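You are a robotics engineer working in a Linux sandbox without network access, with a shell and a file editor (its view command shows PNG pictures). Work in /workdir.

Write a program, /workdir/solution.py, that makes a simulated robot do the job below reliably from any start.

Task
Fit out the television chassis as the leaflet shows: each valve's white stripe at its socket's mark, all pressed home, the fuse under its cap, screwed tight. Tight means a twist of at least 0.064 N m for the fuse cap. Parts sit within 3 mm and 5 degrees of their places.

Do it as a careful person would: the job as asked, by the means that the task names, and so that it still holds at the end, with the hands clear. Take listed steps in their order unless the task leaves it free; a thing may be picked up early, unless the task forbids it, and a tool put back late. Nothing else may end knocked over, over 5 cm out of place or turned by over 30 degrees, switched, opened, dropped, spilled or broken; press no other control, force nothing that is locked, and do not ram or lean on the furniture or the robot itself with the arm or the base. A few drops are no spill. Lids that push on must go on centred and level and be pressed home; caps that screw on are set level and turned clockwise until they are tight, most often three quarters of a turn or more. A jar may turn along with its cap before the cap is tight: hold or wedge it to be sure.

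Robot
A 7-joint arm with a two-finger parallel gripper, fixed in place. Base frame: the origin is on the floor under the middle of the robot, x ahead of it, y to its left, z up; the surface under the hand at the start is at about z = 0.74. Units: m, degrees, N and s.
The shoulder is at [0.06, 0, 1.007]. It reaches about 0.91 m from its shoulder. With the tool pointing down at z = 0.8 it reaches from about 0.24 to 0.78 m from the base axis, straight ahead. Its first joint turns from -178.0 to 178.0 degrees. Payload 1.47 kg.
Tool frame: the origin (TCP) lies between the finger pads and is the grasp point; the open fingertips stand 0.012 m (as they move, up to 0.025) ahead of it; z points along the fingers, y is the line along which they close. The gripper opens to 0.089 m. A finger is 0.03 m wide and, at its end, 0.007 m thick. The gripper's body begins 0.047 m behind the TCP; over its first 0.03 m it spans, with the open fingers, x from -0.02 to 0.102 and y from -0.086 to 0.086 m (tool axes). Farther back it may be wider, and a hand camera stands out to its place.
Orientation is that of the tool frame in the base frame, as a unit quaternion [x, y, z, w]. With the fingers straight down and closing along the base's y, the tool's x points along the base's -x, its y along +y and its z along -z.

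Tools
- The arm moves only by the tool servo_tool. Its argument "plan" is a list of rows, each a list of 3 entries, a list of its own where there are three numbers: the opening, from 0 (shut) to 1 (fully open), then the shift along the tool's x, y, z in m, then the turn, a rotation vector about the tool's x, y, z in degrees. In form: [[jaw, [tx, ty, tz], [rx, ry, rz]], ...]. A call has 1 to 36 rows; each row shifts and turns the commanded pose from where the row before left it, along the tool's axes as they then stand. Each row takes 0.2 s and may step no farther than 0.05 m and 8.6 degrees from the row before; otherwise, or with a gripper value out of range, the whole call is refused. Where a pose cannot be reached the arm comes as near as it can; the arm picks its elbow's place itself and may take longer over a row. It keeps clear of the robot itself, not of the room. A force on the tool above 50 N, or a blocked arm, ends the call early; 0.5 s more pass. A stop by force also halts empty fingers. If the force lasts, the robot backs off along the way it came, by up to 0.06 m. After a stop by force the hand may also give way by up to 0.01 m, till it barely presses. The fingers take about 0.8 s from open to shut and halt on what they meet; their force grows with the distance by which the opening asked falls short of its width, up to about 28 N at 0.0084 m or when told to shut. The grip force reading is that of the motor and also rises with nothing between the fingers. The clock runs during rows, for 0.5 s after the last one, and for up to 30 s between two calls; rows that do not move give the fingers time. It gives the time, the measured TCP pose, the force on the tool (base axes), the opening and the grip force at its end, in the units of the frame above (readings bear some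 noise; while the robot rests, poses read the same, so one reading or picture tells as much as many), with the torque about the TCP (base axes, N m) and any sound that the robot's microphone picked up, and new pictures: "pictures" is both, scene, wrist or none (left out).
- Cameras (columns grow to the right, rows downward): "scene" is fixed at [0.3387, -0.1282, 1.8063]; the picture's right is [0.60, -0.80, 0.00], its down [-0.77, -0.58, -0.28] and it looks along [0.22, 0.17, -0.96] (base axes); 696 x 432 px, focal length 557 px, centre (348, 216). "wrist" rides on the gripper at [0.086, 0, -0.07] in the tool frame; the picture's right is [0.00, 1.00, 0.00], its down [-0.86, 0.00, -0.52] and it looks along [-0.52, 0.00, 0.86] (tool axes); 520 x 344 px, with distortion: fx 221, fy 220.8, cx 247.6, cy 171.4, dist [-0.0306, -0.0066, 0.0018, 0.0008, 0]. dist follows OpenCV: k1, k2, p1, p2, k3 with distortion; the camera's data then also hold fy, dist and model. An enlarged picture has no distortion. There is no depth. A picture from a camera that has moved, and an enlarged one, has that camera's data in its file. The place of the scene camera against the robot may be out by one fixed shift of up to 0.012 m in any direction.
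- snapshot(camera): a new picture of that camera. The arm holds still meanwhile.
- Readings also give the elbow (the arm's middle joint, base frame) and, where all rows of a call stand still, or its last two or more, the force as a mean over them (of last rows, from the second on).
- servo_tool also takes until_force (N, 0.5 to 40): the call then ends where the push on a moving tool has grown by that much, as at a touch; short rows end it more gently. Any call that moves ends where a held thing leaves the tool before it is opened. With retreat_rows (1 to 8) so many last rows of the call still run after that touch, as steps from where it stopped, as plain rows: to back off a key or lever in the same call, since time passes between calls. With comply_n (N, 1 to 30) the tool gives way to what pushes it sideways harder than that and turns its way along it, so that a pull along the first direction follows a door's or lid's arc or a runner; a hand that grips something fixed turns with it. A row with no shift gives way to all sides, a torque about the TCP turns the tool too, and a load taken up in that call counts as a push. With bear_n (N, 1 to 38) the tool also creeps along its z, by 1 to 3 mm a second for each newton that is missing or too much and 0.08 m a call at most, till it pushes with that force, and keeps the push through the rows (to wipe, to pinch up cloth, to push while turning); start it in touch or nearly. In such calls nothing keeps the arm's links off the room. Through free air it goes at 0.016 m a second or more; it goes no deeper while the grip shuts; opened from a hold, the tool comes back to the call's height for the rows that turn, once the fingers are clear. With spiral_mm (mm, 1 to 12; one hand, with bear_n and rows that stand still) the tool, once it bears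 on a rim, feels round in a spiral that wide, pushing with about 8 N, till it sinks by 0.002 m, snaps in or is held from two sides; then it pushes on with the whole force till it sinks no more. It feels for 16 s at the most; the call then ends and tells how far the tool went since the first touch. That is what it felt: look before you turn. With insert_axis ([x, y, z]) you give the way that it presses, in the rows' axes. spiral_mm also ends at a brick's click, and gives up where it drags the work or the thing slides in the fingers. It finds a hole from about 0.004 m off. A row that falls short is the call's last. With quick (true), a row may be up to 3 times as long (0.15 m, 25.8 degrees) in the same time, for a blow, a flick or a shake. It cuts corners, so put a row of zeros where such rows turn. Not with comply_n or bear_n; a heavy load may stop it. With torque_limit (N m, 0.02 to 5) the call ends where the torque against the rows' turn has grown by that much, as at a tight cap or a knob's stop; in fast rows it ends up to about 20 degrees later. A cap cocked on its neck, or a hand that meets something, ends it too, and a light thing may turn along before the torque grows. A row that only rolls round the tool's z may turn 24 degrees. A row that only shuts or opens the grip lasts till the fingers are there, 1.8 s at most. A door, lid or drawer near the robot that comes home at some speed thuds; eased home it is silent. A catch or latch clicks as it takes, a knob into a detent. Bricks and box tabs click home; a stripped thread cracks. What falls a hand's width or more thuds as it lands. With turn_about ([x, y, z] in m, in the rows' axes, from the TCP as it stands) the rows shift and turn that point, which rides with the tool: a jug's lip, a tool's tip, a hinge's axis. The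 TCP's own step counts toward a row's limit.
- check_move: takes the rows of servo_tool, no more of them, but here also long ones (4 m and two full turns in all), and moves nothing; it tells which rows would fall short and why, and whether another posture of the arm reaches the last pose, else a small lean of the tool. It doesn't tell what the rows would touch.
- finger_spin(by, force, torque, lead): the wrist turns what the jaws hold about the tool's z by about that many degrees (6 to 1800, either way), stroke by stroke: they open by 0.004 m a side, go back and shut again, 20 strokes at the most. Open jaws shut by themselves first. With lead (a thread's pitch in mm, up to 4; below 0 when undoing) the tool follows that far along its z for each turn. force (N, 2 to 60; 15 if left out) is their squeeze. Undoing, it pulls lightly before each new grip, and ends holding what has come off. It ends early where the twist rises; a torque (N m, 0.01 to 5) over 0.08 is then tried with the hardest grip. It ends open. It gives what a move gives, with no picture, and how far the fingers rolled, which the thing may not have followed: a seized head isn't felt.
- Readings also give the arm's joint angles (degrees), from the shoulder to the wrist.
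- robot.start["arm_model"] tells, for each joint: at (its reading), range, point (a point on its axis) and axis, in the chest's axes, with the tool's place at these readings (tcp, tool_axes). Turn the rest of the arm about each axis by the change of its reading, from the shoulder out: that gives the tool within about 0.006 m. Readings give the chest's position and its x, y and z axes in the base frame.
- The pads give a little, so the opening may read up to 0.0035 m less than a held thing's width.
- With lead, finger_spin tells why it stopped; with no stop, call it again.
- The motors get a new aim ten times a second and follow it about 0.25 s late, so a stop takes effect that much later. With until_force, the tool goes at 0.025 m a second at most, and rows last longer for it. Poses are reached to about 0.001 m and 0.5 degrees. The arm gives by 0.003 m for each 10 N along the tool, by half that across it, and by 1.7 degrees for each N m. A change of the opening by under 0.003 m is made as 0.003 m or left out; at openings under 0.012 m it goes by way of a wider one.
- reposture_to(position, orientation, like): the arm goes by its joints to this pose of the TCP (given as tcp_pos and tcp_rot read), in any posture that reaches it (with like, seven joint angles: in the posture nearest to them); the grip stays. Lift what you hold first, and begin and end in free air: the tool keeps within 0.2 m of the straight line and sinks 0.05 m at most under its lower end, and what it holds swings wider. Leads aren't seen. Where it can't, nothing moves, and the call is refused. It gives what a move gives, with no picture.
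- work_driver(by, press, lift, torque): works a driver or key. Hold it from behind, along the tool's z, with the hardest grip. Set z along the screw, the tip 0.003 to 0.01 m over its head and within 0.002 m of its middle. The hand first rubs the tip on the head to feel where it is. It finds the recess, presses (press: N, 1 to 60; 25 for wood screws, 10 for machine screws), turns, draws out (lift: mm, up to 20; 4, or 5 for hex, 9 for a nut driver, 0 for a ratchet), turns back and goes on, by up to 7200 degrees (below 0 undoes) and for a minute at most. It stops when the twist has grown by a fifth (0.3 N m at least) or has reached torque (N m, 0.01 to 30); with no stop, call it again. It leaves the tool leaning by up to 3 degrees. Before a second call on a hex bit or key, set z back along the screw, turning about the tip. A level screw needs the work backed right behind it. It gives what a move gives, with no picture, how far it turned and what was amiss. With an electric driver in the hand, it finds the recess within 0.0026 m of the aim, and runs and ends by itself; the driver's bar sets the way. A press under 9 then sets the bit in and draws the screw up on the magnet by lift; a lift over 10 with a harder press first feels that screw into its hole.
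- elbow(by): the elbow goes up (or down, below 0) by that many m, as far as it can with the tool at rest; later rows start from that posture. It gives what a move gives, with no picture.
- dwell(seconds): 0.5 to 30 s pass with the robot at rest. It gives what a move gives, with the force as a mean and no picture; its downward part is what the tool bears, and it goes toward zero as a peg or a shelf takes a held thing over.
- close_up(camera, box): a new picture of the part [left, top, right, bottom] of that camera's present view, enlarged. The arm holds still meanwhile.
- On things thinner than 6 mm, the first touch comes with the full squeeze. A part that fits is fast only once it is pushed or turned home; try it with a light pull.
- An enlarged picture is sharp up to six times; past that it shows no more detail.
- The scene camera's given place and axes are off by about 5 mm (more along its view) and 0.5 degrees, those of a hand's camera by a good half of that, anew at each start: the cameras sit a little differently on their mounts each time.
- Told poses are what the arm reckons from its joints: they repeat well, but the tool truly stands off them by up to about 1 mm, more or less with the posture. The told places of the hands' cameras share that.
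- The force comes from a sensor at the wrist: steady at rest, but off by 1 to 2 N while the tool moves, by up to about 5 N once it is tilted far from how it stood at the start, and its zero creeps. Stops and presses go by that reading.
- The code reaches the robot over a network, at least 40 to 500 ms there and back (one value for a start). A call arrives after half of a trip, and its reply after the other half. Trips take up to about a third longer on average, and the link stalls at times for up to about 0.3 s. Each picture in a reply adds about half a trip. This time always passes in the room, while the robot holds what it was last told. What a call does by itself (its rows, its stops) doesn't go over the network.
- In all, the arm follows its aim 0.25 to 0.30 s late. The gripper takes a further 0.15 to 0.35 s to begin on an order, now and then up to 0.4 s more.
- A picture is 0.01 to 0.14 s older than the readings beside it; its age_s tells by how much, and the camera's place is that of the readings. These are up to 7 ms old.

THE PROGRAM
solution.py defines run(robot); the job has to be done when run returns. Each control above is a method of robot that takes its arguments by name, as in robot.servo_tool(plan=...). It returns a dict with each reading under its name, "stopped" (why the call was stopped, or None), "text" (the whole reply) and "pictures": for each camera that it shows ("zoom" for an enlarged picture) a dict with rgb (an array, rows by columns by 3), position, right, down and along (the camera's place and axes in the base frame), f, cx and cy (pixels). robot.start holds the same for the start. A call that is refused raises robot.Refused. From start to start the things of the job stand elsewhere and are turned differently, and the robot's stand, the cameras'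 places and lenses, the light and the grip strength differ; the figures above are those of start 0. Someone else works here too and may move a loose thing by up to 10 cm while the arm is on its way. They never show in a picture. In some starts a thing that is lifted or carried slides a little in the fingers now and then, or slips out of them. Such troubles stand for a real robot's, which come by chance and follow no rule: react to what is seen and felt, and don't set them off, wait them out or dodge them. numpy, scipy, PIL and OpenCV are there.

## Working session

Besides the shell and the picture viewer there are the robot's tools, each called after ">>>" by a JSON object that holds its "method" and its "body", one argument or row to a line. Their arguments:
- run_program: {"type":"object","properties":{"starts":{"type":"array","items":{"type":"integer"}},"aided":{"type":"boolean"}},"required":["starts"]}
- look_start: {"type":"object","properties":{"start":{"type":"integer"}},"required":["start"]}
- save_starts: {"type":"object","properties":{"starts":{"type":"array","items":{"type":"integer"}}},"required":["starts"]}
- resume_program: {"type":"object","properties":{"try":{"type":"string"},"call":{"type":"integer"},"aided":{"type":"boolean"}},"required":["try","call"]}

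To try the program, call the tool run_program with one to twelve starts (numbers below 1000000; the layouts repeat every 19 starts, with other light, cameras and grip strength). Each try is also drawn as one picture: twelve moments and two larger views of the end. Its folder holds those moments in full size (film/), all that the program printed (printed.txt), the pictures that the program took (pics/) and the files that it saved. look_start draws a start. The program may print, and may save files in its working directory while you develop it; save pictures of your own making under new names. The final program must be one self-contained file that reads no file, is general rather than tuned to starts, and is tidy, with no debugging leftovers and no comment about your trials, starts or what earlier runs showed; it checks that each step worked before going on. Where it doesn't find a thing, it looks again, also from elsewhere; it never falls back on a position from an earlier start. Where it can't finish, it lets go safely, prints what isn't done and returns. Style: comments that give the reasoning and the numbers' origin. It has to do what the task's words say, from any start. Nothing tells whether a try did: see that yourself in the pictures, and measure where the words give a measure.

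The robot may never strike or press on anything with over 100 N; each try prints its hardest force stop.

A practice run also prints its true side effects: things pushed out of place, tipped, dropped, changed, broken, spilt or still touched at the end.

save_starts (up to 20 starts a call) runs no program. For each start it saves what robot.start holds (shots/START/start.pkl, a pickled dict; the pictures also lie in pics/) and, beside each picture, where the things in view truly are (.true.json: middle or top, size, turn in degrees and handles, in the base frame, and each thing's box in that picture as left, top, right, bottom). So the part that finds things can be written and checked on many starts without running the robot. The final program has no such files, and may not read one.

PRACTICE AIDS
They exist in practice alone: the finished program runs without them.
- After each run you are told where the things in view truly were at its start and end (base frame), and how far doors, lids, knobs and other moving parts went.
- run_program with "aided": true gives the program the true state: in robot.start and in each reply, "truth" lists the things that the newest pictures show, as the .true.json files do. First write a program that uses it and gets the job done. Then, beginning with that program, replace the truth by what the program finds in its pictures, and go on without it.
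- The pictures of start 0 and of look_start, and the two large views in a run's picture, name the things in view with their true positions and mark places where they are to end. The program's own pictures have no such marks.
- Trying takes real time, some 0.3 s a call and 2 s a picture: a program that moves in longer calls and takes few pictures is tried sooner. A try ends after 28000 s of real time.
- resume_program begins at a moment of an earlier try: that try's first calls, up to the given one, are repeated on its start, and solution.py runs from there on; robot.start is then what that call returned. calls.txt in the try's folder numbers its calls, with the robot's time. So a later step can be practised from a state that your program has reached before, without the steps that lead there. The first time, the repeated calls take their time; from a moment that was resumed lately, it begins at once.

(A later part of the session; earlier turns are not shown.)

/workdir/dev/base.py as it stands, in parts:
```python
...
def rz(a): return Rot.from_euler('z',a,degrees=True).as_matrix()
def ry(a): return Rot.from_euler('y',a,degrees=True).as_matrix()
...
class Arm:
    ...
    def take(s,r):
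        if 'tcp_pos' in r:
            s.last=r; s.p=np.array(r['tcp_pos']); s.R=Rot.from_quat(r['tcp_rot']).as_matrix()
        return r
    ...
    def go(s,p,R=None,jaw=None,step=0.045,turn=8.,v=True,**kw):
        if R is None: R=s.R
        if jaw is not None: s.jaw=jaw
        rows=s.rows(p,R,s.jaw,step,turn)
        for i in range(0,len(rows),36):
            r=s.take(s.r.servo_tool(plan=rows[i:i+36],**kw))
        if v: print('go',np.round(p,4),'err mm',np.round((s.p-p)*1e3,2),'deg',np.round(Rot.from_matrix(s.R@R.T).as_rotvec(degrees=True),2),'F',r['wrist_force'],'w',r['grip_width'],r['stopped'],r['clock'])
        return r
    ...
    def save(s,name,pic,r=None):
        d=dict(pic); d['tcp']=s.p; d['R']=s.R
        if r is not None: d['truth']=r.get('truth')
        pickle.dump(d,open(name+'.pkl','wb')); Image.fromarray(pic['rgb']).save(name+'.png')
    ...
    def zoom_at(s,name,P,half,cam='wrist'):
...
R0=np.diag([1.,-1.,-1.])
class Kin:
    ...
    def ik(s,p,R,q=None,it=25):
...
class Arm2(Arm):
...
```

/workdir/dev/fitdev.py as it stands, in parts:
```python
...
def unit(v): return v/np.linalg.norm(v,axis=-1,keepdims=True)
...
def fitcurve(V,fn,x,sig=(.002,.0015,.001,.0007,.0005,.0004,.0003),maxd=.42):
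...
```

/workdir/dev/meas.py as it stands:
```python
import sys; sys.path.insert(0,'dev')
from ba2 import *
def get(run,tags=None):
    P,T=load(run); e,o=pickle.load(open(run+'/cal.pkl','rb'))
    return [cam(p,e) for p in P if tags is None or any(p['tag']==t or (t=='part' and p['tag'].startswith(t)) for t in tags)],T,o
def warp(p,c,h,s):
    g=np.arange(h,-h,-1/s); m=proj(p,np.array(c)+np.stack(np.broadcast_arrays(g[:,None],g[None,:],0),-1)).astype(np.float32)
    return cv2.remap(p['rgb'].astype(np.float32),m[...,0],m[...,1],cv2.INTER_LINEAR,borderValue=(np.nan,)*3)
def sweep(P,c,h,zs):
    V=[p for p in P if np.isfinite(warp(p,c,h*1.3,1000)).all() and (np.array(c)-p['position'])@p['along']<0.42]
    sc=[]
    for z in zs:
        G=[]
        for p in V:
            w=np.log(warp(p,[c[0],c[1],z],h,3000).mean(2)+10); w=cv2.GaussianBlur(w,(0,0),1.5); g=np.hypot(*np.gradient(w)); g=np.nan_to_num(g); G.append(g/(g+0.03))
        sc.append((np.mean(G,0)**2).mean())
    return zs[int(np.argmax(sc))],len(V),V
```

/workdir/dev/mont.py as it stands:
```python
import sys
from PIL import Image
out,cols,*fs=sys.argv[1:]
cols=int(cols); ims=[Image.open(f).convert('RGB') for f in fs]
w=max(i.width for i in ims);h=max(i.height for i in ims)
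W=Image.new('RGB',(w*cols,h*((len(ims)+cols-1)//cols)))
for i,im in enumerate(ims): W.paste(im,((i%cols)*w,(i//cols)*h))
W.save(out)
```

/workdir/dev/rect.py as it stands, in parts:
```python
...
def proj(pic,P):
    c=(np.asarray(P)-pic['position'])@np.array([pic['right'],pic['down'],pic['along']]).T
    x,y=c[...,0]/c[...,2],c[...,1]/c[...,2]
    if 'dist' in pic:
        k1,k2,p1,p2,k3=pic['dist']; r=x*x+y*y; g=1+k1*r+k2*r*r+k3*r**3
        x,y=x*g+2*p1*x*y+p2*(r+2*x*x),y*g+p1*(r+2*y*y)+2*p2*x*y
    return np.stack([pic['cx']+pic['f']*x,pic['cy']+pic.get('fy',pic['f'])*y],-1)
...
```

View /workdir/dev/m.png

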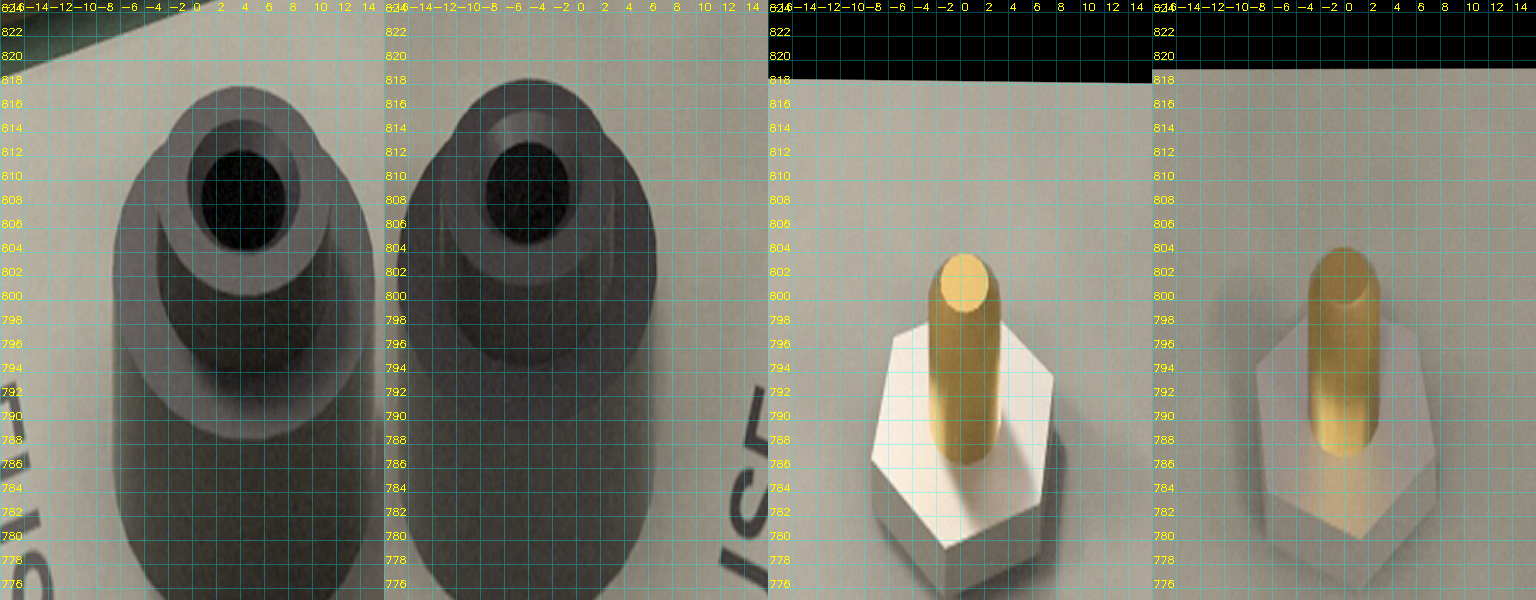

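View /workdir/dev/m1.png

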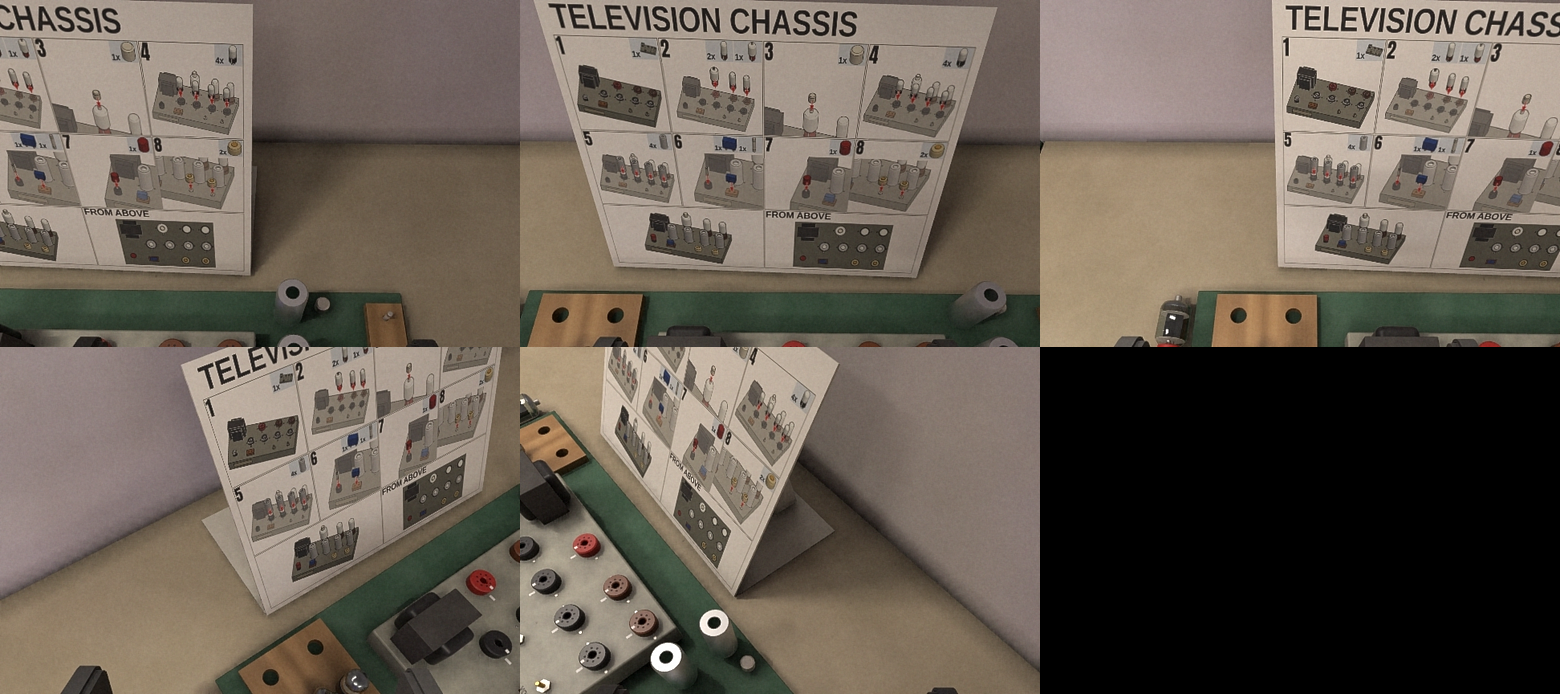

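```bash
cd /workdir; cat > /tmp/m1.py <<'E'
import sys; sys.path.insert(0,'dev')
from fitdev import *
P,T,o=get('runs/011_start1')
g=lambda t,ii:[ [p for p in P if p['tag']==t][i] for i in ii]
def tri(V,uv):
    A=0;b=0
    for p,(u,v) in zip(V,uv):
        d=unit((u-p['cx'])/p['f']*p['right']+(v-p['cy'])/p['f']*p['down']+p['along']); M=np.eye(3)-np.outer(d,d); A=A+M;b=b+M@p['position']
    X=np.linalg.solve(A,b); return np.round(X*1e3,1),[np.round(proj(p,X)-q,1) for p,q in zip(V,uv)]
V=g('fh',[0,2,3])
print(tri(V,[(262,142),(811-520,131),(1266-1040,135)]))
sg=(.0005,.0004,.0003,.0002,.00015)
X=tri(V,[(262,142),(811-520,131),(1266-1040,135)])[0]/1e3
for x in [(*X,0.007),(*X,0.0046),(*(X-[0,0,.001]),0.0035),(*(X-[0,0,.006]),0.011),(*X[:2],.786,0.011)]:
    print('fh',fitcurve(V,circ,x,sig=sg))
V=g('sp',[0,2,3]); print(tri(V,[(259,519-347),(787-520,486-347),(1291-1040,491-347)]))
V=g('leaf',[0,1,2,3,4])
print('BL',tri([V[1],V[2],V[3]],[(616-520,267),(1279-1040,267),(268,614-347)]))
print('BR',tri([V[0],V[1],V[4]],[(251,275),(917-520,277),(737-520,595-347)]))
print('TR',tri([V[0],V[1],V[4]],[(252,4),(996-520,7),(839-520,365-347)]))
print('TL',tri([V[3],V[2]],[(181,364-347),(1272-1040,-4)]))
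def onz(p,u,v,z):
    d=(u-p['cx'])/p['f']*p['right']+(v-p['cy'])/p['f']*p['down']+p['along']; return np.round(p['position']+d*(z-p['position'][2])/d[2],3)
print(onz(V[3],202,522-347,.741),onz(V[4],833-520,530-347,.741))
V=g('tr',[0,1,2]); print('bulge',tri(V[:2],[(282,975-694),(808-520,900-694)]), onz(V[0],282,986-694,.826),onz(V[0],282,733-694,.826),onz(V[0],204,960-694,.826),onz(V[0],361,960-694,.826))
E
python3 /tmp/m1.py; F=($(ls runs/011_start1/pics/*_zoom.png)); python3 dev/mont.py dev/m.png 3 ${F[15]} ${F[17]} ${F[18]}
```

```text
(array([511.5, 209.6, 808. ]), [array([-0.7, -0.1]), array([-0.3,  0.5]), array([-0.3, -0.6])])
fh (array([511.49, 209.72, 808.15,   7.3 ]), np.float64(0.81))
fh (array([511.48, 209.68, 808.2 ,   4.74]), np.float64(0.81))
fh (array([511.49, 209.74, 806.86,   3.56]), np.float64(0.82))
fh (array([511.47, 209.69, 801.71,  10.95]), np.float64(0.78))
fh (array([511.47, 209.8 , 786.27,  11.01]), np.float64(0.7))
(array([500.3,  14.6, 801.5]), [array([-1.2,  2.7]), array([0.8, 1.1]), array([-2.1, -1.1])])
BL (array([762.9, 330.8, 744.4]), [array([-0. , -0.4]), array([ 0.3, -0.3]), array([0.1, 0.8])])
BR (array([752.2, -88.1, 744.5]), [array([ 0.5, -1.2]), array([-1. , -1.7]), array([-1.8,  2.1])])
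TR (array([ 901. ,  -91.9, 1005.6]), [array([0.7, 0.5]), array([-0.3, -1. ]), array([-0.5,  0.2])])
TL (array([ 915. ,  327.1, 1005.7]), [array([0.1, 0.7]), array([ 0.1, -0.7])])
[0.953 0.327 0.741] [ 0.943 -0.089  0.741]
bulge (array([591.1, 197.2, 834.9]), [array([0.7, 0. ]), array([-0.7,  0. ])]) [0.586 0.197 0.826] [0.657 0.198 0.826] [0.594 0.221 0.826] [0.594 0.174 0.826]
```

View /workdir/dev/m.png

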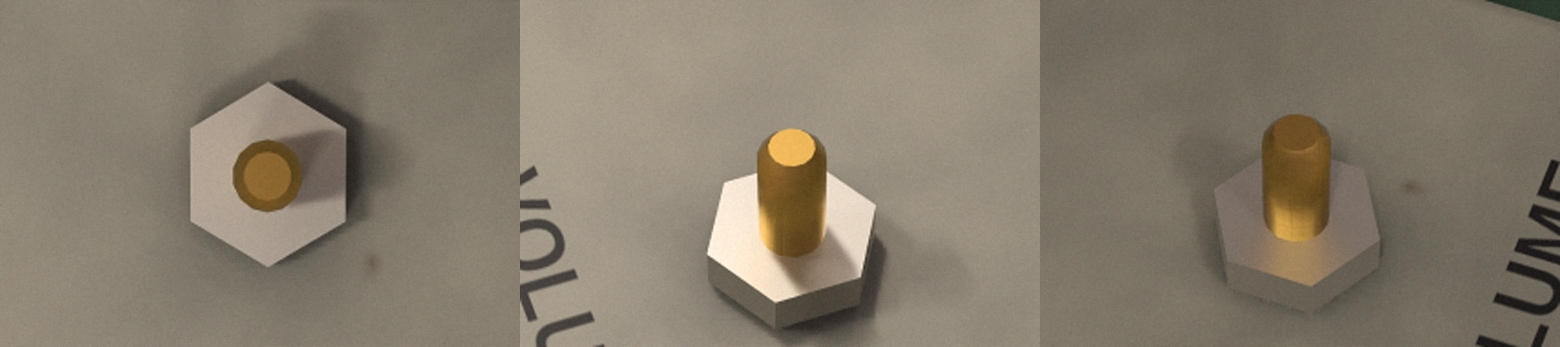

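```bash
cd /workdir
cat > dev/e7.py <<'E'
def run(robot):
    a=Arm2(robot); t=time.time()
    Z=lambda n:[[a.jaw,[0,0,0],[0,0,0]]]*n
    def show(tag,r):
        print(tag,'p',np.round(a.p*1e3,1),'rot',np.round(Rot.from_matrix(a.R@a.cR.T).as_rotvec(degrees=True),1),'F',r['wrist_force'],'T',r['ft_torque'],'w',r['grip_width'],r['stopped'],r.get('heard'),r['clock'])
    def jump(p,R):
        q,e=a.k.ik(np.array(p,float),R)
        try:
            a.take(robot.reposture_to(position=list(map(float,p)),orientation=Rot.from_matrix(R).as_quat().tolist(),like=np.degrees(q[0]).tolist())); a.cp,a.cR=np.array(p,float),R
        except robot.Refused: print('refused'); a.go(p,R,v=False)
    def grip(w):
        a.jaw=float(np.clip(w/.0889,0,1)); return a.take(robot.servo_tool(plan=Z(1)))
    def move(name,src,dst,zg,zt,dia,R=R0,R2=R0,bear=25,steps=False,off=(0,0),pre=True,keep=False):
        print('==',name)
        src=np.array(src,float); dst=np.array(dst,float)+off
        grip(dia+.016)
        if pre:
            jump([*src,.95],rz(-90)@R); a.go([*src,zg],v=False); grip(0); grip(dia+.016); a.go([*src,.95],v=False)
        jump([*src,.95],R); a.go([*src,zg],v=False); a.take(robot.servo_tool(plan=Z(1))); show('grip',grip(0))
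        a.go([*src,.97],v=False); jump([*dst,.97],R2); a.go([*dst,zt],v=False); show('over',a.take(robot.servo_tool(plan=Z(2))))
        if steps:
            for i in range(steps):
                a.go(a.cp-[0,0,.0015],v=False); r=a.take(robot.servo_tool(plan=Z(1))); show('  s',r)
                if r['wrist_force'][2]>bear: break
        else:
            r=a.go(a.cp-[0,0,.06],v=False,until_force=3); show('touch',r)
            if bear:
              for i in range(3):
                r=a.take(robot.servo_tool(plan=Z(8),bear_n=bear)); show('bear',r)
        if keep: return
        show('open',grip(dia+.014)); a.take(robot.servo_tool(plan=[[a.jaw,[0,0,-.04],[0,0,0]]]*2+Z(2))); a.cp=a.p.copy()
        R=ry(-50)@R0; P=np.array([*dst,.82]); jump(P-(R@[-.284,0,.959])*.3-R@[.086,0,-.07],R); a.zoom_at(name,P,.06)
        jump([.5,0,1.0],R0)
    tr=robot.start['truth']
    if any(x['name']=='fat valve' and x['tilt']==0 for x in tr):
        f=[x for x in tr if x['name']=='fat valve'][0]; print(f)
        move('fat',(.688,.38),(.632,.085),.762+.050,.7975+.050+.018,.038,R2=rz(-90-f['yaw'])@R0)
        move('top',(.662,-.192),(.632,.085),.748+.027,.7975+.086+.027+.004,.018,steps=16,bear=20)
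        move('short',(.496,.31),(.564,-.001),.762+.036,.7975+.036+.018,.027)
        move('can',(.632,-.137),(.564,-.001),.748+.055,.786+.055+.022,.038,steps=24,bear=25)
        move('knob',(.484,-.148),(.5,-.059),.748+.025,.802+.025+.003,.030,steps=20,bear=25)
    else:
        move('fuse',(.687,-.26),(.5113,.21),.748+.045,.808+.045+.004,.0063,steps=20,bear=10)
        move('fcap',(.481,-.246),(.5113,.21),.748+.029,.808+.029+.012,.022,bear=0,keep=True)
        r=a.take(robot.servo_tool(plan=Z(8),bear_n=4)); show('bear',r)
        for i in range(3):
            r=a.take(robot.finger_spin(by=360,force=25,torque=0.1,lead=2)); show('spin',r); print(r['text'][:600])
            if r['stopped']: break
        a.jaw=.5; a.take(robot.servo_tool(plan=Z(2)+[[a.jaw,[0,0,-.04],[0,0,0]]]*2+Z(2)))
        R=ry(-50)@R0; P=np.array([.511,.21,.82]); jump(P-(R@[-.284,0,.959])*.3-R@[.086,0,-.07],R); a.zoom_at('fcap',P,.04)
    print(time.time()-t)
E
cat dev/base.py dev/e7.py > solution.py
```

```text
(no output)
```

>>> {"method": "run_program", "body": {
  "starts": [17,0],
  "aided": true
}}

```text
start 17: the program ran to its end; ended at 324 s after 227 calls; force stops 0; side effects: none; picture: runs/012_start17/film.png
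truly, at the start (base frame, m): short valve middle [0.496, 0.31, 0.783], turned -90.0 degrees; short valve middle [0.56, 0.38, 0.783], turned -90.0 degrees; short valve middle [0.624, 0.31, 0.783], turned -30.0 degrees; short valve middle [0.554, 0.556, 0.754], turned 76.0 degrees; tall valve middle [0.56, 0.31, 0.794], turned -140.0 degrees; tall valve middle [0.624, 0.38, 0.794], turned -90.0 degrees; fat valve middle [0.688, 0.38, 0.799], turned -90.0 degrees; screening can middle [0.567, -0.292, 0.767], turned -90.0 degrees; screening can middle [0.608, -0.195, 0.767], turned 128.0 degrees; screening can middle [0.632, -0.137, 0.784], turned -90.0 degrees; screening can middle [0.697, -0.137, 0.784], turned -90.0 degrees; valve top cap middle [0.662, -0.192, 0.756], turned -30.0 degrees; round knob middle [0.484, -0.148, 0.757], turned 177.0 degrees; round knob middle [0.509, -0.226, 0.757], turned -170.0 degrees; voltage selector middle [0.628, -0.304, 0.751], turned 98.0 degrees; fuse cap middle [0.43, -0.286, 0.751], turned -95.0 degrees
truly, at the end (base frame, m): short valve middle [0.57, -0.001, 0.822], turned -95.0 degrees; short valve middle [0.56, 0.38, 0.783], turned -90.0 degrees; short valve middle [0.624, 0.31, 0.783], turned -30.0 degrees; short valve middle [0.554, 0.556, 0.754], turned 76.0 degrees; tall valve middle [0.56, 0.31, 0.794], turned -140.0 degrees; tall valve middle [0.624, 0.38, 0.794], turned -90.0 degrees; fat valve middle [0.688, 0.38, 0.799], turned -90.0 degrees; screening can middle [0.567, -0.293, 0.767], turned -90.0 degrees; screening can middle [0.608, -0.195, 0.767], turned 127.0 degrees; screening can middle [0.568, -0.002, 0.823], turned -90.0 degrees; screening can middle [0.697, -0.137, 0.784], turned -90.0 degrees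; valve top cap middle [0.632, 0.084, 0.804], turned -31.0 degrees; round knob middle [0.502, -0.06, 0.798], turned 177.0 degrees; round knob middle [0.509, -0.226, 0.757], turned -170.0 degrees; voltage selector middle [0.629, -0.305, 0.751], turned 97.0 degrees; fuse cap middle [0.43, -0.286, 0.751], turned -95.0 degrees
.0, 0.01, 0.01] w 0.0295 None None 266.6
over p [499.8 -59.4 830. ] rot [0. 0. 0.] F [-0.1, 0.5, 0.4] T [-0.07, 0.0, 0.01] w 0.0295 None None 273.1
  s p [499.6 -59.4 828.8] rot [0. 0. 0.] F [-0.1, 0.3, 0.4] T [-0.04, -0.01, 0.01] w 0.0295 None None 275.0
  s p [499.7 -59.4 826.9] rot [0. 0. 0.] F [-0.1, 0.1, 0.3] T [-0.02, -0.02, 0.01] w 0.0295 None None 276.9
  s p [499.7 -59.4 825.8] rot [0. 0. 0.] F [0.1, 0.2, 0.3] T [-0.03, 0.02, 0.01] w 0.0295 None None 278.9
  s p [500.  -59.4 823.9] rot [0. 0. 0.] F [0.3, 0.1, 0.4] T [-0.02, -0.06, 0.01] w 0.0295 None None 280.9
  s p [500.3 -59.4 823.5] rot [ 0.  -0.1  0. ] F [1.4, 0.1, 1.7] T [-0.03, -0.04, 0.01] w 0.0295 None None 282.8
  s p [501.  -59.6 822.7] rot [ 0.  -0.1  0. ] F [1.9, 0.8, 3.5] T [-0.04, -0.07, 0.01] w 0.0295 None None 284.8
  s p [501.6 -59.4 821.9] rot [-0.  -0.2  0.1] F [1.4, 1.5, 4.4] T [-0.04, -0.1, 0.01] w 0.0295 None None 286.7
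  s p [501.5 -59.1 818.1] rot [ 0.  -0.2  0. ] F [3.7, 0.0, 0.4] T [-0.07, -0.1, 0.01] w 0.0295 None None 288.7
  s p [501.4 -59.3 817.4] rot [ 0.  -0.1 -0. ] F [2.9, 0.6, 0.9] T [-0.04, -0.11, 0.01] w 0.0295 None None 290.6
  s p [501.4 -59.5 815.6] rot [0. 0. 0.] F [2.4, 0.8, 1.7] T [-0.01, -0.14, 0.01] w 0.0295 None None 292.5
  s p [501.6 -59.7 814.5] rot [-0.   0.1  0. ] F [2.2, 0.9, 2.4] T [-0.01, -0.08, 0.01] w 0.0295 None None 294.5
  s p [501.6 -59.7 814.4] rot [0. 0. 0.] F [0.9, 1.0, 4.8] T [0.01, -0.06, 0.01] w 0.0295 None None 296.4
  s p [501.7 -59.8 814.2] rot [ 0.1 -0.1  0. ] F [-1.0, 1.2, 9.1] T [0.03, 0.0, 0.01] w 0.0295 None None 298.4
  s p [501.9 -59.8 814.2] rot [-0.1 -0.1 -0. ] F [-0.8, 0.1, 10.5] T [0.0, 0.01, 0.0] w 0.0295 None None 300.4
  s p [502.  -59.7 814.1] rot [ 0.  -0.1  0. ] F [-1.8, 0.3, 12.5] T [0.01, 0.02, 0.01] w 0.0295 None None 302.3
  s p [501.6 -59.4 813. ] rot [ 0.  -0.1  0. ] F [-1.3, 1.2, 14.5] T [0.03, 0.03, 0.02] w 0.0295 None None 304.3
  s p [501.7 -59.5 813. ] rot [ 0.1 -0.2  0.1] F [-5.0, 1.6, 17.7] T [0.01, 0.06, 0.01] w 0.0295 None None 306.2
  s p [501.8 -59.5 812.9] rot [ 0.  -0.1 -0. ] F [-6.9, 1.8, 21.8] T [0.04, 0.07, -0.02] w 0.0295 None None 308.2
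  s p [501.9 -59.3 812.3] rot [ 0.  -0.5 -0.1] F [-6.0, 1.1, 22.8] T [0.02, 0.09, -0.02] w 0.0295 None None 310.2
  s p [502.  -59.6 811.7] rot [ 0.  -0.5 -0. ] F [-6.5, 1.5, 23.9] T [0.02, 0.06, 0.0] w 0.0295 None None 312.2
open p [502.  -59.6 811.6] rot [ 0.  -0.5 -0. ] F [-0.1, 0.1, 0.5] T [-0.03, -0.01, 0.01] w 0.044 None None 314.6
223.96210384368896

start 0: the program ran to its end; ended at 199 s after 81 calls; force stops 0; side effects: none; picture: runs/012_start0/film.png
truly, at the start (base frame, m): short valve middle [0.496, 0.31, 0.783], turned -90.0 degrees; short valve middle [0.574, 0.433, 0.762], turned -145.0 degrees; short valve middle [0.624, 0.31, 0.783], turned -30.0 degrees; short valve middle [0.393, 0.407, 0.754], turned -1.0 degrees; tall valve middle [0.575, 0.258, 0.789], turned -75.0 degrees; tall valve middle [0.624, 0.38, 0.794], turned -90.0 degrees; fat valve middle [0.668, 0.47, 0.761], turned -174.0 degrees; screening can middle [0.535, -0.203, 0.767], turned 125.0 degrees; screening can middle [0.639, -0.215, 0.767], turned 175.0 degrees; screening can middle [0.707, -0.056, 0.767], turned 168.0 degrees; screening can middle [0.706, 0.113, 0.767], turned 164.0 degrees; valve top cap middle [0.742, -0.185, 0.749], turned 81.0 degrees; round knob middle [0.594, -0.153, 0.757], turned 156.0 degrees; round knob middle [0.538, -0.286, 0.757], turned -55.0 degrees; voltage selector middle [0.725, -0.304, 0.751], turned 88.0 degrees; fuse cap middle [0.481, -0.246, 0.759], turned 72.0 degrees
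truly, at the end (base frame, m): short valve middle [0.496, 0.31, 0.783], turned -90.0 degrees; short valve middle [0.574, 0.433, 0.762], turned -138.0 degrees; short valve middle [0.624, 0.31, 0.783], turned -30.0 degrees; short valve middle [0.393, 0.407, 0.754], turned -1.0 degrees; tall valve middle [0.575, 0.258, 0.789], turned -73.0 degrees; tall valve middle [0.624, 0.38, 0.794], turned -90.0 degrees; fat valve middle [0.668, 0.47, 0.761], turned -174.0 degrees; screening can middle [0.535, -0.203, 0.767], turned 125.0 degrees; screening can middle [0.639, -0.215, 0.767], turned 175.0 degrees; screening can middle [0.707, -0.056, 0.767], turned 165.0 degrees; screening can middle [0.706, 0.113, 0.767], turned 163.0 degrees; valve top cap middle [0.742, -0.185, 0.749], turned 81.0 degrees; round knob middle [0.594, -0.153, 0.757], turned 156.0 degrees; round knob middle [0.538, -0.286, 0.757], turned -55.0 degrees; voltage selector middle [0.725, -0.304, 0.751], turned 88.0 degrees; fuse cap middle [0.512, 0.21, 0.811], turned 76.0 degrees
w 0.0064 None None 62.5
open p [511.9 210.4 831. ] rot [-0.1  0.1 -0. ] F [0.3, 0.1, 0.3] T [-0.02, 0.04, 0.0] w 0.02 None None 64.2
== fcap
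grip p [ 481.1 -245.6  777.5] rot [-0.  -0.  -0.1] F [0.1, -0.1, 0.1] T [0.01, 0.02, 0.0] w 0.0216 None None 88.0
over p [511.8 209.8 849.7] rot [-0.1 -0.   0. ] F [-0.1, -0.3, 0.1] T [0.04, -0.02, 0.0] w 0.0216 None None 95.8
touch p [512.5 210.  833.3] rot [0. 0. 0.] F [0.5, 0.5, 0.7] T [-0.03, -0.02, -0.01] w 0.0216 stopped in row 1: the force on the tool changed by as much as was asked; the commanded pose now lies on the row's line, as far along as the tool got None 97.6
bear p [512.5 210.  833.3] rot [-0.  -0.1  0. ] F [-0.3, 0.5, 5.3] T [-0.07, 0.01, -0.01] w 0.0216 None None 99.9
spin p [513.8 210.7 831.9] rot [ 0.2  0.7 -0.3] F [-0.1, 0.0, 0.3] T [0.0, -0.03, 0.0] w 0.0328 None None 128.2
clock: 128.2
tcp_pos: [0.5138, 0.2107, 0.8319]
tcp_rot: [1.0, -0.003, -0.008, -0.001]
wrist_force: [-0.1, 0.0, 0.3]
mean force: [-0.69, -0.25, 0.4]
ft_torque: [0.0, -0.03, 0.0]
grip_width: 0.0328
finger_force: 0.1
joint angles: [21.2, 16.6, 3.6, 119.5, -0.8, 44.6, 25.6]
elbow: [0.1841, 0.052, 1.273]
chest position: [0.0001, 0.0, 1.007]
chest axes: [[1.0, 0.0, 0.0], [0.0, 1.0, 0.0], [0.0, 0.0, 1.0]]
fingers rolled: 360.0
strokes: 4
spin p [512.3 209.7 830.9] rot [ 0.5  1.4 -0. ] F [0.1, -0.2, 0.4] T [0.02, 0.0, -0.01] w 0.0328 None None 157.9
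clock: 157.9
tcp_pos: [0.5123, 0.2097, 0.8309]
tcp_rot: [1.0, 0.0, -0.014, -0.003]
wrist_force: [0.1, -0.2, 0.4]
mean force: [0.54, 0.2, 0.15]
ft_torque: [0.02, 0.0, -0.01]
grip_width: 0.0328
finger_force: 0.0
joint angles: [19.2, 16.9, 5.6, 119.3, -0.9, 45.3, 25.2]
elbow: [0.186, 0.049, 1.2722]
chest position: [0.0001, 0.0, 1.007]
chest axes: [[1.0, 0.0, 0.0], [0.0, 1.0, 0.0], [0.0, 0.0, 1.0]]
fingers rolled: 360.0
strokes: 4
spin p [512.1 210.  829.5] rot [0.5 1.8 5.8] F [0.0, -0.2, 0.3] T [0.03, 0.01, -0.01] w 0.0328 the twist at the wrist rose to the torque asked for None 193.7
clock: 193.7
tcp_pos: [0.5121, 0.21, 0.8295]
tcp_rot: [0.999, 0.051, -0.018, -0.003]
wrist_force: [0.0, -0.2, 0.3]
mean force: [0.11, -0.14, 0.26]
ft_torque: [0.03, 0.01, -0.01]
grip_width: 0.0328
finger_force: 0.1
joint angles: [17.4, 17.4, 7.4, 118.8, -1.5, 45.9, 19.8]
elbow: [0.189, 0.0473, 1.2711]
chest position: [0.0001, 0.0, 1.007]
chest axes: [[1.0, 0.0, 0.0], [0.0, 1.0, 0.0], [0.0, 0.0, 1.0]]
fingers rolled: 322.0
strokes: 5
stopped: the twist at the wrist rose to the torque asked for
133.7068099975586
```

```bash
cd /workdir; cut -c1-150 runs/012_start17/printed.txt | sed 's/None//g; s/rot//' | head -64; cut -c1-150 runs/012_start0/printed.txt | sed 's/None//g; s/rot//'| head -26; python3 dev/mont.py dev/m.png 3 runs/012_start17/{fat,top,short,can,knob}.png runs/012_start0/{fuse,fcap}.png
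```

```text
{'name': 'fat valve', 'centre': [0.688, 0.38, 0.799], 'size': [0.038, 0.038, 0.098], 'yaw': -90.0, 'tilt': 0, 'foot_top_z': [0.75, 0.848]}
== fat
refused
refused
grip p [601.7 203.3 866.9]  [   0.5   -0.4 -126.1] F [0.0, 0.5, 0.6] T [-0.08, 0.0, 0.01] w 0.0   21.8
over p [632.   84.9 866.1]  [ 0.   0.  -0.1] F [-0.3, 0.2, 0.2] T [-0.03, -0.04, 0.0] w 0.0   32.2
touch p [632.   84.6 820.7]  [0. 0. 0.] F [-0.6, 0.1, 1.0] T [-0.03, 0.0, 0.01] w 0.0 stopped in row 2: the force on the tool changed by as much as
bear p [632.5  84.7 820.6]  [0. 0. 0.] F [-12.9, -2.6, 25.5] T [-0.1, 0.41, 0.04] w 0.0   37.6
bear p [632.7  84.8 820.7]  [0. 0. 0.] F [-12.0, -2.6, 23.8] T [-0.1, 0.38, 0.03] w 0.0   39.9
bear p [632.8  84.8 820.7]  [-0.  -0.1  0. ] F [-10.8, -2.1, 24.7] T [-0.09, 0.41, 0.03] w 0.0   42.3
open p [633.2  84.6 820.1]  [ 0.1 -0.   0.1] F [-0.1, 0.4, 0.5] T [-0.07, -0.01, 0.0] w 0.0515   44.5
== top
grip p [ 661.9 -192.5  775.1]  [-0.  -0.  -0.1] F [0.1, 0.5, 0.1] T [-0.09, 0.02, 0.0] w 0.0175   71.1
over p [632.   84.7 914.7]  [0. 0. 0.] F [-0.1, 0.1, 0.2] T [-0.02, 0.0, 0.0] w 0.0175   78.3
  s p [632.2  84.9 912.9]  [0. 0. 0.] F [0.0, 0.3, 0.2] T [-0.06, 0.01, 0.0] w 0.0175   80.3
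  s p [632.3  84.7 911.9]  [0. 0. 0.] F [-0.2, 0.6, 0.6] T [-0.1, -0.03, 0.0] w 0.0175   82.2
  s p [632.2  84.8 910.1]  [0. 0. 0.] F [-0.4, 0.0, 0.3] T [0.0, -0.07, 0.01] w 0.0175   84.1
  s p [632.4  84.9 909. ]  [0. 0. 0.] F [-0.2, 0.3, 0.1] T [-0.04, -0.03, 0.01] w 0.0175   86.1
  s p [632.2  84.9 906.9]  [0. 0. 0.] F [-0.2, -0.1, 0.3] T [0.01, -0.03, 0.0] w 0.0175   88.2
  s p [632.4  84.7 906.1]  [0. 0. 0.] F [-0.5, 0.6, 0.3] T [-0.09, -0.06, 0.01] w 0.0175   90.2
  s p [632.4  84.9 904. ]  [0. 0. 0.] F [-0.3, 0.3, 0.2] T [-0.04, -0.05, 0.0] w 0.0175   92.1
  s p [632.5  84.7 903.2]  [0. 0. 0.] F [-0.3, 0.3, 0.3] T [-0.04, -0.05, 0.01] w 0.0175   94.2
  s p [632.2  84.9 901.1]  [0. 0. 0.] F [-0.2, 0.3, 0.4] T [-0.05, -0.03, 0.01] w 0.0175   96.1
  s p [632.2  84.8 900.2]  [0. 0. 0.] F [-0.3, 0.3, 0.1] T [-0.05, -0.03, 0.01] w 0.0175   98.1
  s p [632.7  84.7 898. ]  [0. 0. 0.] F [-0.4, 0.1, -0.1] T [-0.02, -0.05, 0.01] w 0.0175   100.0
  s p [632.7  84.7 897. ]  [0. 0. 0.] F [-0.5, 0.3, 0.1] T [-0.06, -0.06, 0.0] w 0.0175   102.0
  s p [632.8  84.9 895.1]  [0. 0. 0.] F [-0.5, 0.4, 0.5] T [-0.06, -0.08, 0.01] w 0.0175   104.0
  s p [632.6  84.7 894. ]  [0. 0. 0.] F [-0.2, 0.2, 0.4] T [-0.02, -0.01, 0.01] w 0.0175   105.9
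  s p [632.2  84.8 892.1]  [0. 0. 0.] F [-0.2, 0.2, 0.3] T [-0.04, -0.02, 0.0] w 0.0175   107.9
  s p [632.1  84.8 891.2]  [0. 0. 0.] F [-0.1, 0.0, 0.2] T [-0.01, -0.01, 0.01] w 0.0175   109.8
open p [632.1  84.8 891.2]  [0. 0. 0.] F [-0.2, 0.2, 0.2] T [-0.03, -0.02, 0.01] w 0.032   111.2
== short
grip p [496.3 309.8 798.5]  [ 0.   0.  -0.1] F [-0.3, 0.9, 0.8] T [-0.11, -0.05, 0.01] w 0.0288   138.5
over p [ 5.644e+02 -7.000e-01  8.513e+02]  [0. 0. 0.] F [-0.1, 0.3, 0.4] T [-0.06, -0.01, 0.01] w 0.0288   145.9
touch p [ 5.640e+02 -1.000e-01  8.443e+02]  [0.1 0.1 0. ] F [-0.1, 0.5, 0.4] T [-0.04, 0.02, 0.0] w 0.0288 stopped in row 1: the force on the tool 
bear p [ 5.683e+02 -1.000e-01  8.355e+02]  [ 0.2 -0.7  0. ] F [-6.6, 1.9, 25.8] T [0.01, 0.22, 0.0] w 0.0288   149.7
bear p [ 5.684e+02 -1.000e-01  8.354e+02]  [ 0.2 -0.8  0. ] F [-6.3, 1.9, 24.3] T [0.01, 0.18, 0.01] w 0.0288   152.1
bear p [ 5.685e+02 -1.000e-01  8.353e+02]  [ 0.2 -0.8  0.1] F [-6.5, 1.7, 24.4] T [0.03, 0.16, 0.01] w 0.0288   154.4
open p [ 5.682e+02 -1.000e-01  8.354e+02]  [ 0.2 -0.9  0. ] F [0.4, 0.1, 0.3] T [-0.01, 0.06, 0.01] w 0.0408   156.6
refused
== can
grip p [ 632.6 -137.   803.4]  [ 0.   0.  -0.1] F [-0.2, 0.2, 0.6] T [-0.03, -0.04, 0.01] w 0.0375   182.3
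over p [564.2  -1.4 862.6]  [0. 0. 0.] F [-0.3, 0.2, 0.2] T [-0.04, -0.05, 0.01] w 0.0375   189.6
  s p [564.1  -1.3 861.6]  [0. 0. 0.] F [0.0, 0.3, 0.1] T [-0.04, 0.0, 0.01] w 0.0375   191.5
  s p [564.2  -1.4 860.4]  [0. 0. 0.] F [-0.4, 0.2, 0.2] T [-0.03, -0.06, 0.02] w 0.0375   193.5
  s p [ 5.639e+02 -5.000e-01  8.587e+02]  [0. 0. 0.] F [0.1, 0.2, 0.1] T [-0.03, 0.01, 0.01] w 0.0375   195.4
  s p [ 5.640e+02 -7.000e-01  8.572e+02]  [0. 0. 0.] F [-0.1, 0.6, 0.1] T [-0.1, -0.01, 0.01] w 0.0375   197.3
  s p [ 5.639e+02 -6.000e-01  8.563e+02]  [0. 0. 0.] F [-0.3, 0.7, 0.3] T [-0.11, -0.04, 0.01] w 0.0375   199.3
  s p [ 5.639e+02 -6.000e-01  8.541e+02]  [0. 0. 0.] F [-0.2, 0.2, 0.4] T [-0.04, -0.02, 0.01] w 0.0375   201.2
  s p [ 5.64e+02 -4.00e-01  8.53e+02]  [0. 0. 0.] F [-0.3, 0.2, 0.3] T [-0.04, -0.05, 0.01] w 0.0375   203.2
  s p [ 5.643e+02 -6.000e-01  8.506e+02]  [0. 0. 0.] F [0.2, 0.2, 0.2] T [-0.04, 0.03, 0.01] w 0.0375   205.1
  s p [ 5.643e+02 -5.000e-01  8.500e+02]  [ 0.2 -0.3 -0.1] F [2.0, 1.8, 2.5] T [0.03, -0.17, 0.0] w 0.0375   207.9
  s p [ 5.638e+02 -6.000e-01  8.485e+02]  [ 0.1 -0.2  0.1] F [2.7, 1.6, 1.9] T [0.07, -0.18, 0.02] w 0.0375   209.8
  s p [ 5.641e+02 -8.000e-01  8.461e+02]  [ 0.1 -0.2 -0. ] F [2.2, 2.2, -0.2] T [0.06, -0.08, 0.01] w 0.0375   211.8
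  s p [564.2  -1.  845. ]  [0. 0. 0.] F [0.4, 0.6, 0.2] T [-0.03, -0.02, 0.01] w 0.0375   213.8
  s p [ 5.639e+02 -7.000e-01  8.427e+02]  [ 0.1 -0.1  0. ] F [1.3, 2.4, 0.0] T [0.03, -0.09, 0.04] w 0.0375   215.8
  s p [564.1  -0.9 841.9]  [-0.1  0.  -0. ] F [1.2, 0.7, 0.2] T [-0.03, -0.12, 0.01] w 0.0375   217.7
  s p [564.3  -0.9 841.8]  [-0.   0.1  0. ] F [-0.1, 0.5, 2.7] T [-0.05, -0.07, 0.01] w 0.0375   219.7
  s p [564.3  -1.1 841.8]  [ 0.  -0.2 -0. ] F [-0.3, 0.9, 5.7] T [-0.05, -0.06, 0.01] w 0.0375   221.7
  s p [564.7  -1.1 841.6]  [0.1 0.  0. ] F [-0.9, 0.8, 8.0] T [0.02, 0.06, 0.01] w 0.0375   223.6
  s p [564.9  -1.  841.6]  [0. 0. 0.] F [-2.6, 1.0, 11.3] T [0.02, 0.1, 0.02] w 0.0375   225.6
  s p [565.1  -1.  841.5]  [0. 0. 0.] F [-3.5, 0.9, 13.2] T [0.03, 0.17, 0.01] w 0.0375   227.5
  s p [566.3  -1.  841.1]  [-0.  -0.2 -0. ] F [-3.0, 0.8, 15.1] T [0.04, 0.17, 0.01] w 0.0375   229.5
  s p [566.8  -0.9 840.7]  [ 0.1 -0.5 -0. ] F [-2.3, 0.6, 16.1] T [0.0, 0.14, 0.01] w 0.0375   231.5
== fuse
grip p [ 687.  -259.9  793.3]  [-0.1 -0.1 -0.1] F [0.0, 0.0, 0.1] T [0.0, 0.0, 0.0] w 0.0064   17.0
over p [511.5 209.9 856.8]  [0. 0. 0.] F [0.0, 0.1, 0.0] T [-0.01, -0.01, 0.0] w 0.0064   24.9
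  s p [511.6 210.  855.8]  [0. 0. 0.] F [-0.1, 0.1, 0.1] T [-0.01, -0.02, 0.0] w 0.0064   26.7
  s p [511.6 210.2 854.6]  [0. 0. 0.] F [0.1, 0.0, 0.1] T [0.0, 0.01, 0.0] w 0.0064   28.6
  s p [511.6 210.2 852.9]  [0. 0. 0.] F [0.1, 0.0, 0.1] T [0.01, 0.01, -0.01] w 0.0064   30.5
  s p [511.7 210.2 851.5]  [0. 0. 0.] F [0.1, 0.1, 0.2] T [-0.01, 0.01, 0.0] w 0.0064   32.4
  s p [511.6 210.1 849.8]  [0. 0. 0.] F [0.1, 0.0, 0.2] T [-0.01, 0.01, 0.0] w 0.0064   34.2
  s p [511.6 210.2 848.6]  [0. 0. 0.] F [0.2, 0.1, 0.2] T [-0.02, 0.04, 0.0] w 0.0064   36.1
  s p [511.9 210.4 846.5]  [0. 0. 0.] F [0.0, -0.2, 0.2] T [0.02, 0.0, 0.0] w 0.0064   38.0
  s p [511.9 210.4 845.5]  [0. 0. 0.] F [-0.1, 0.1, 0.2] T [-0.01, -0.01, 0.0] w 0.0064   39.9
  s p [511.9 210.3 843.4]  [0. 0. 0.] F [-0.1, 0.0, 0.1] T [0.0, -0.02, 0.0] w 0.0064   41.7
  s p [511.6 210.3 842.4]  [0. 0. 0.] F [-0.2, -0.1, 0.0] T [0.02, -0.04, 0.0] w 0.0064   43.6
  s p [512.1 210.4 840.5]  [0. 0. 0.] F [0.0, 0.0, 0.2] T [0.0, 0.0, 0.0] w 0.0064   45.5
  s p [511.9 210.4 839.5]  [0. 0. 0.] F [0.0, -0.1, 0.1] T [0.01, 0.0, 0.0] w 0.0064   47.3
  s p [512.  210.2 837.7]  [0. 0. 0.] F [0.1, 0.0, 0.3] T [0.0, 0.02, 0.0] w 0.0064   49.2
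  s p [511.9 210.5 836.7]  [0. 0. 0.] F [-0.1, -0.1, 0.2] T [0.0, -0.01, 0.0] w 0.0064   51.1
  s p [511.9 210.5 834.7]  [0. 0. 0.] F [0.0, -0.1, 0.1] T [0.0, 0.0, 0.01] w 0.0064   53.0
  s p [512.  210.4 833.5]  [0. 0. 0.] F [0.0, -0.1, 0.1] T [0.01, 0.0, 0.0] w 0.0064   54.8
  s p [512.1 210.5 831.5]  [0. 0. 0.] F [0.1, 0.1, 0.3] T [-0.03, 0.01, 0.01] w 0.0064   56.7
  s p [512.1 210.5 831.2]  [0. 0. 0.] F [-0.1, -0.1, 2.2] T [-0.04, 0.01, 0.0] w 0.0064   58.7
  s p [512.1 210.5 831.1]  [0. 0. 0.] F [-1.2, -0.7, 4.8] T [-0.04, 0.07, 0.01] w 0.0064   60.6
  s p [512.2 210.5 831.1]  [0. 0. 0.] F [-2.9, -1.5, 8.7] T [-0.06, 0.14, 0.01] w 0.0064   62.5
open p [511.9 210.4 831. ]  [-0.1  0.1 -0. ] F [0.3, 0.1, 0.3] T [-0.02, 0.04, 0.0] w 0.02   64.2
== fcap
grip p [ 481.1 -245.6  777.5]  [-0.  -0.  -0.1] F [0.1, -0.1, 0.1] T [0.01, 0.02, 0.0] w 0.0216   88.0
```

View /workdir/dev/m.png

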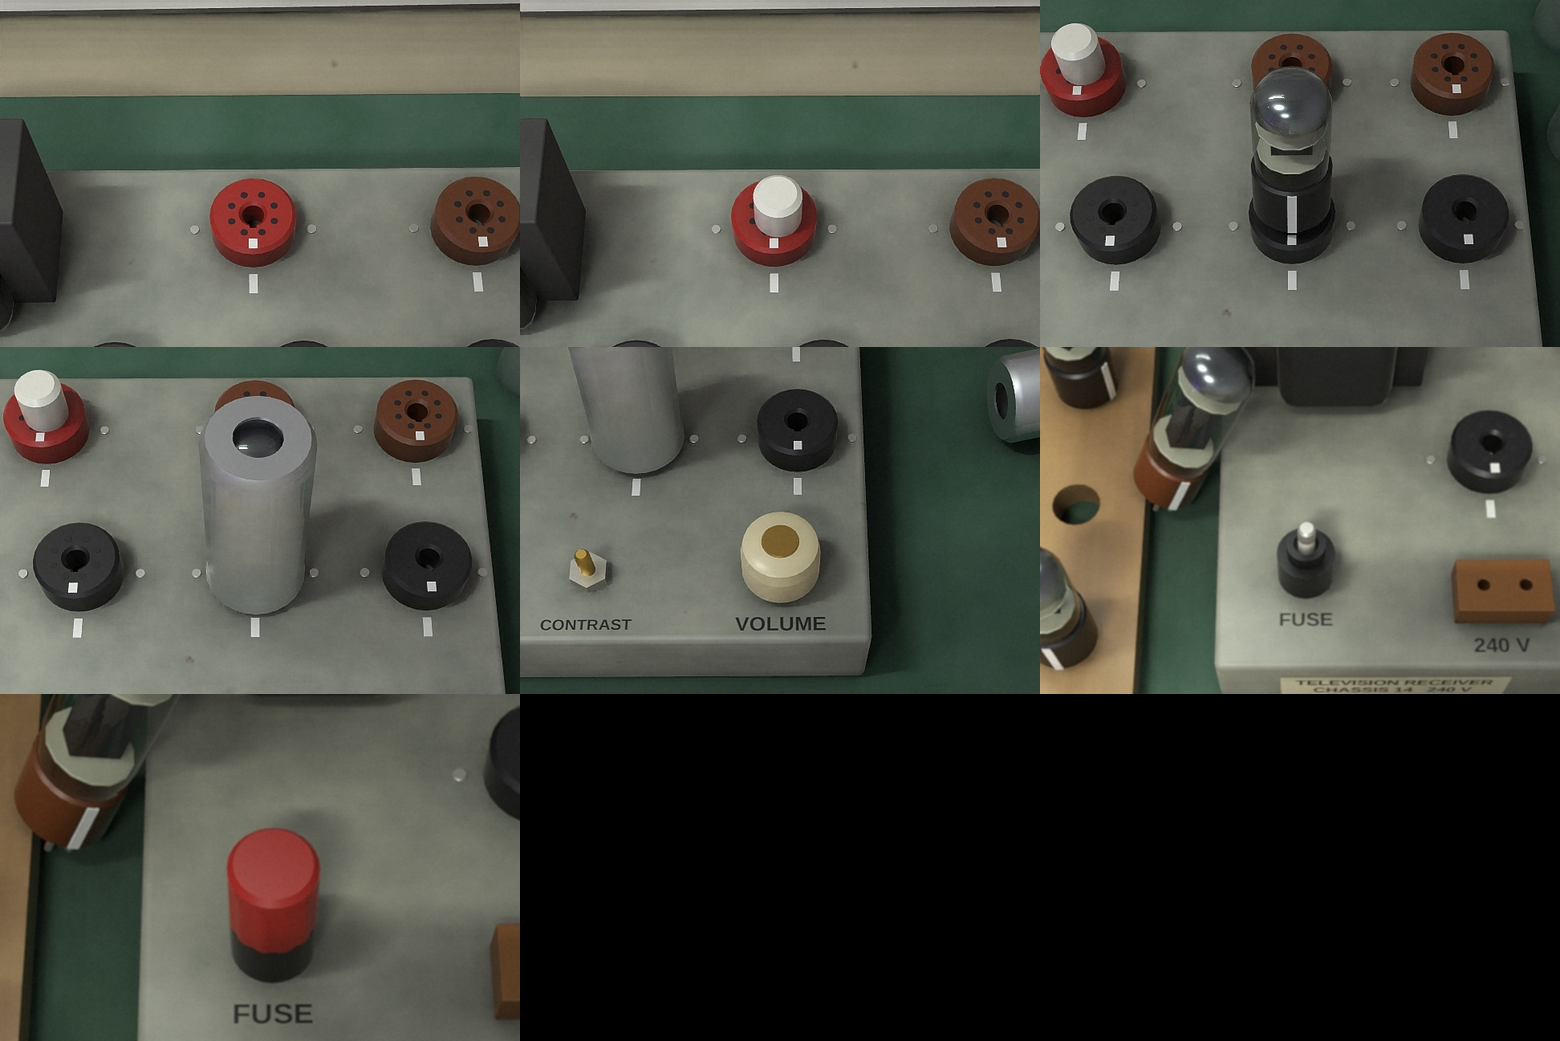

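```bash
cd /workdir
F=($(ls runs/008_start7/pics/*_zoom.png)); python3 - <<'E'
import sys; sys.path.insert(0,'dev')
from meas import *
P,T,o=get('runs/008_start7',['survey'])
from PIL import Image
idx=[1,2,4,5,8,9,11,12,15,16,18,19]
W=np.vstack([np.hstack([P[i]['rgb'][:340] for i in idx[k:k+3]]) for k in range(0,12,3)])
Image.fromarray(W).save('dev/m.png')
E
```

```text
(no output)
```

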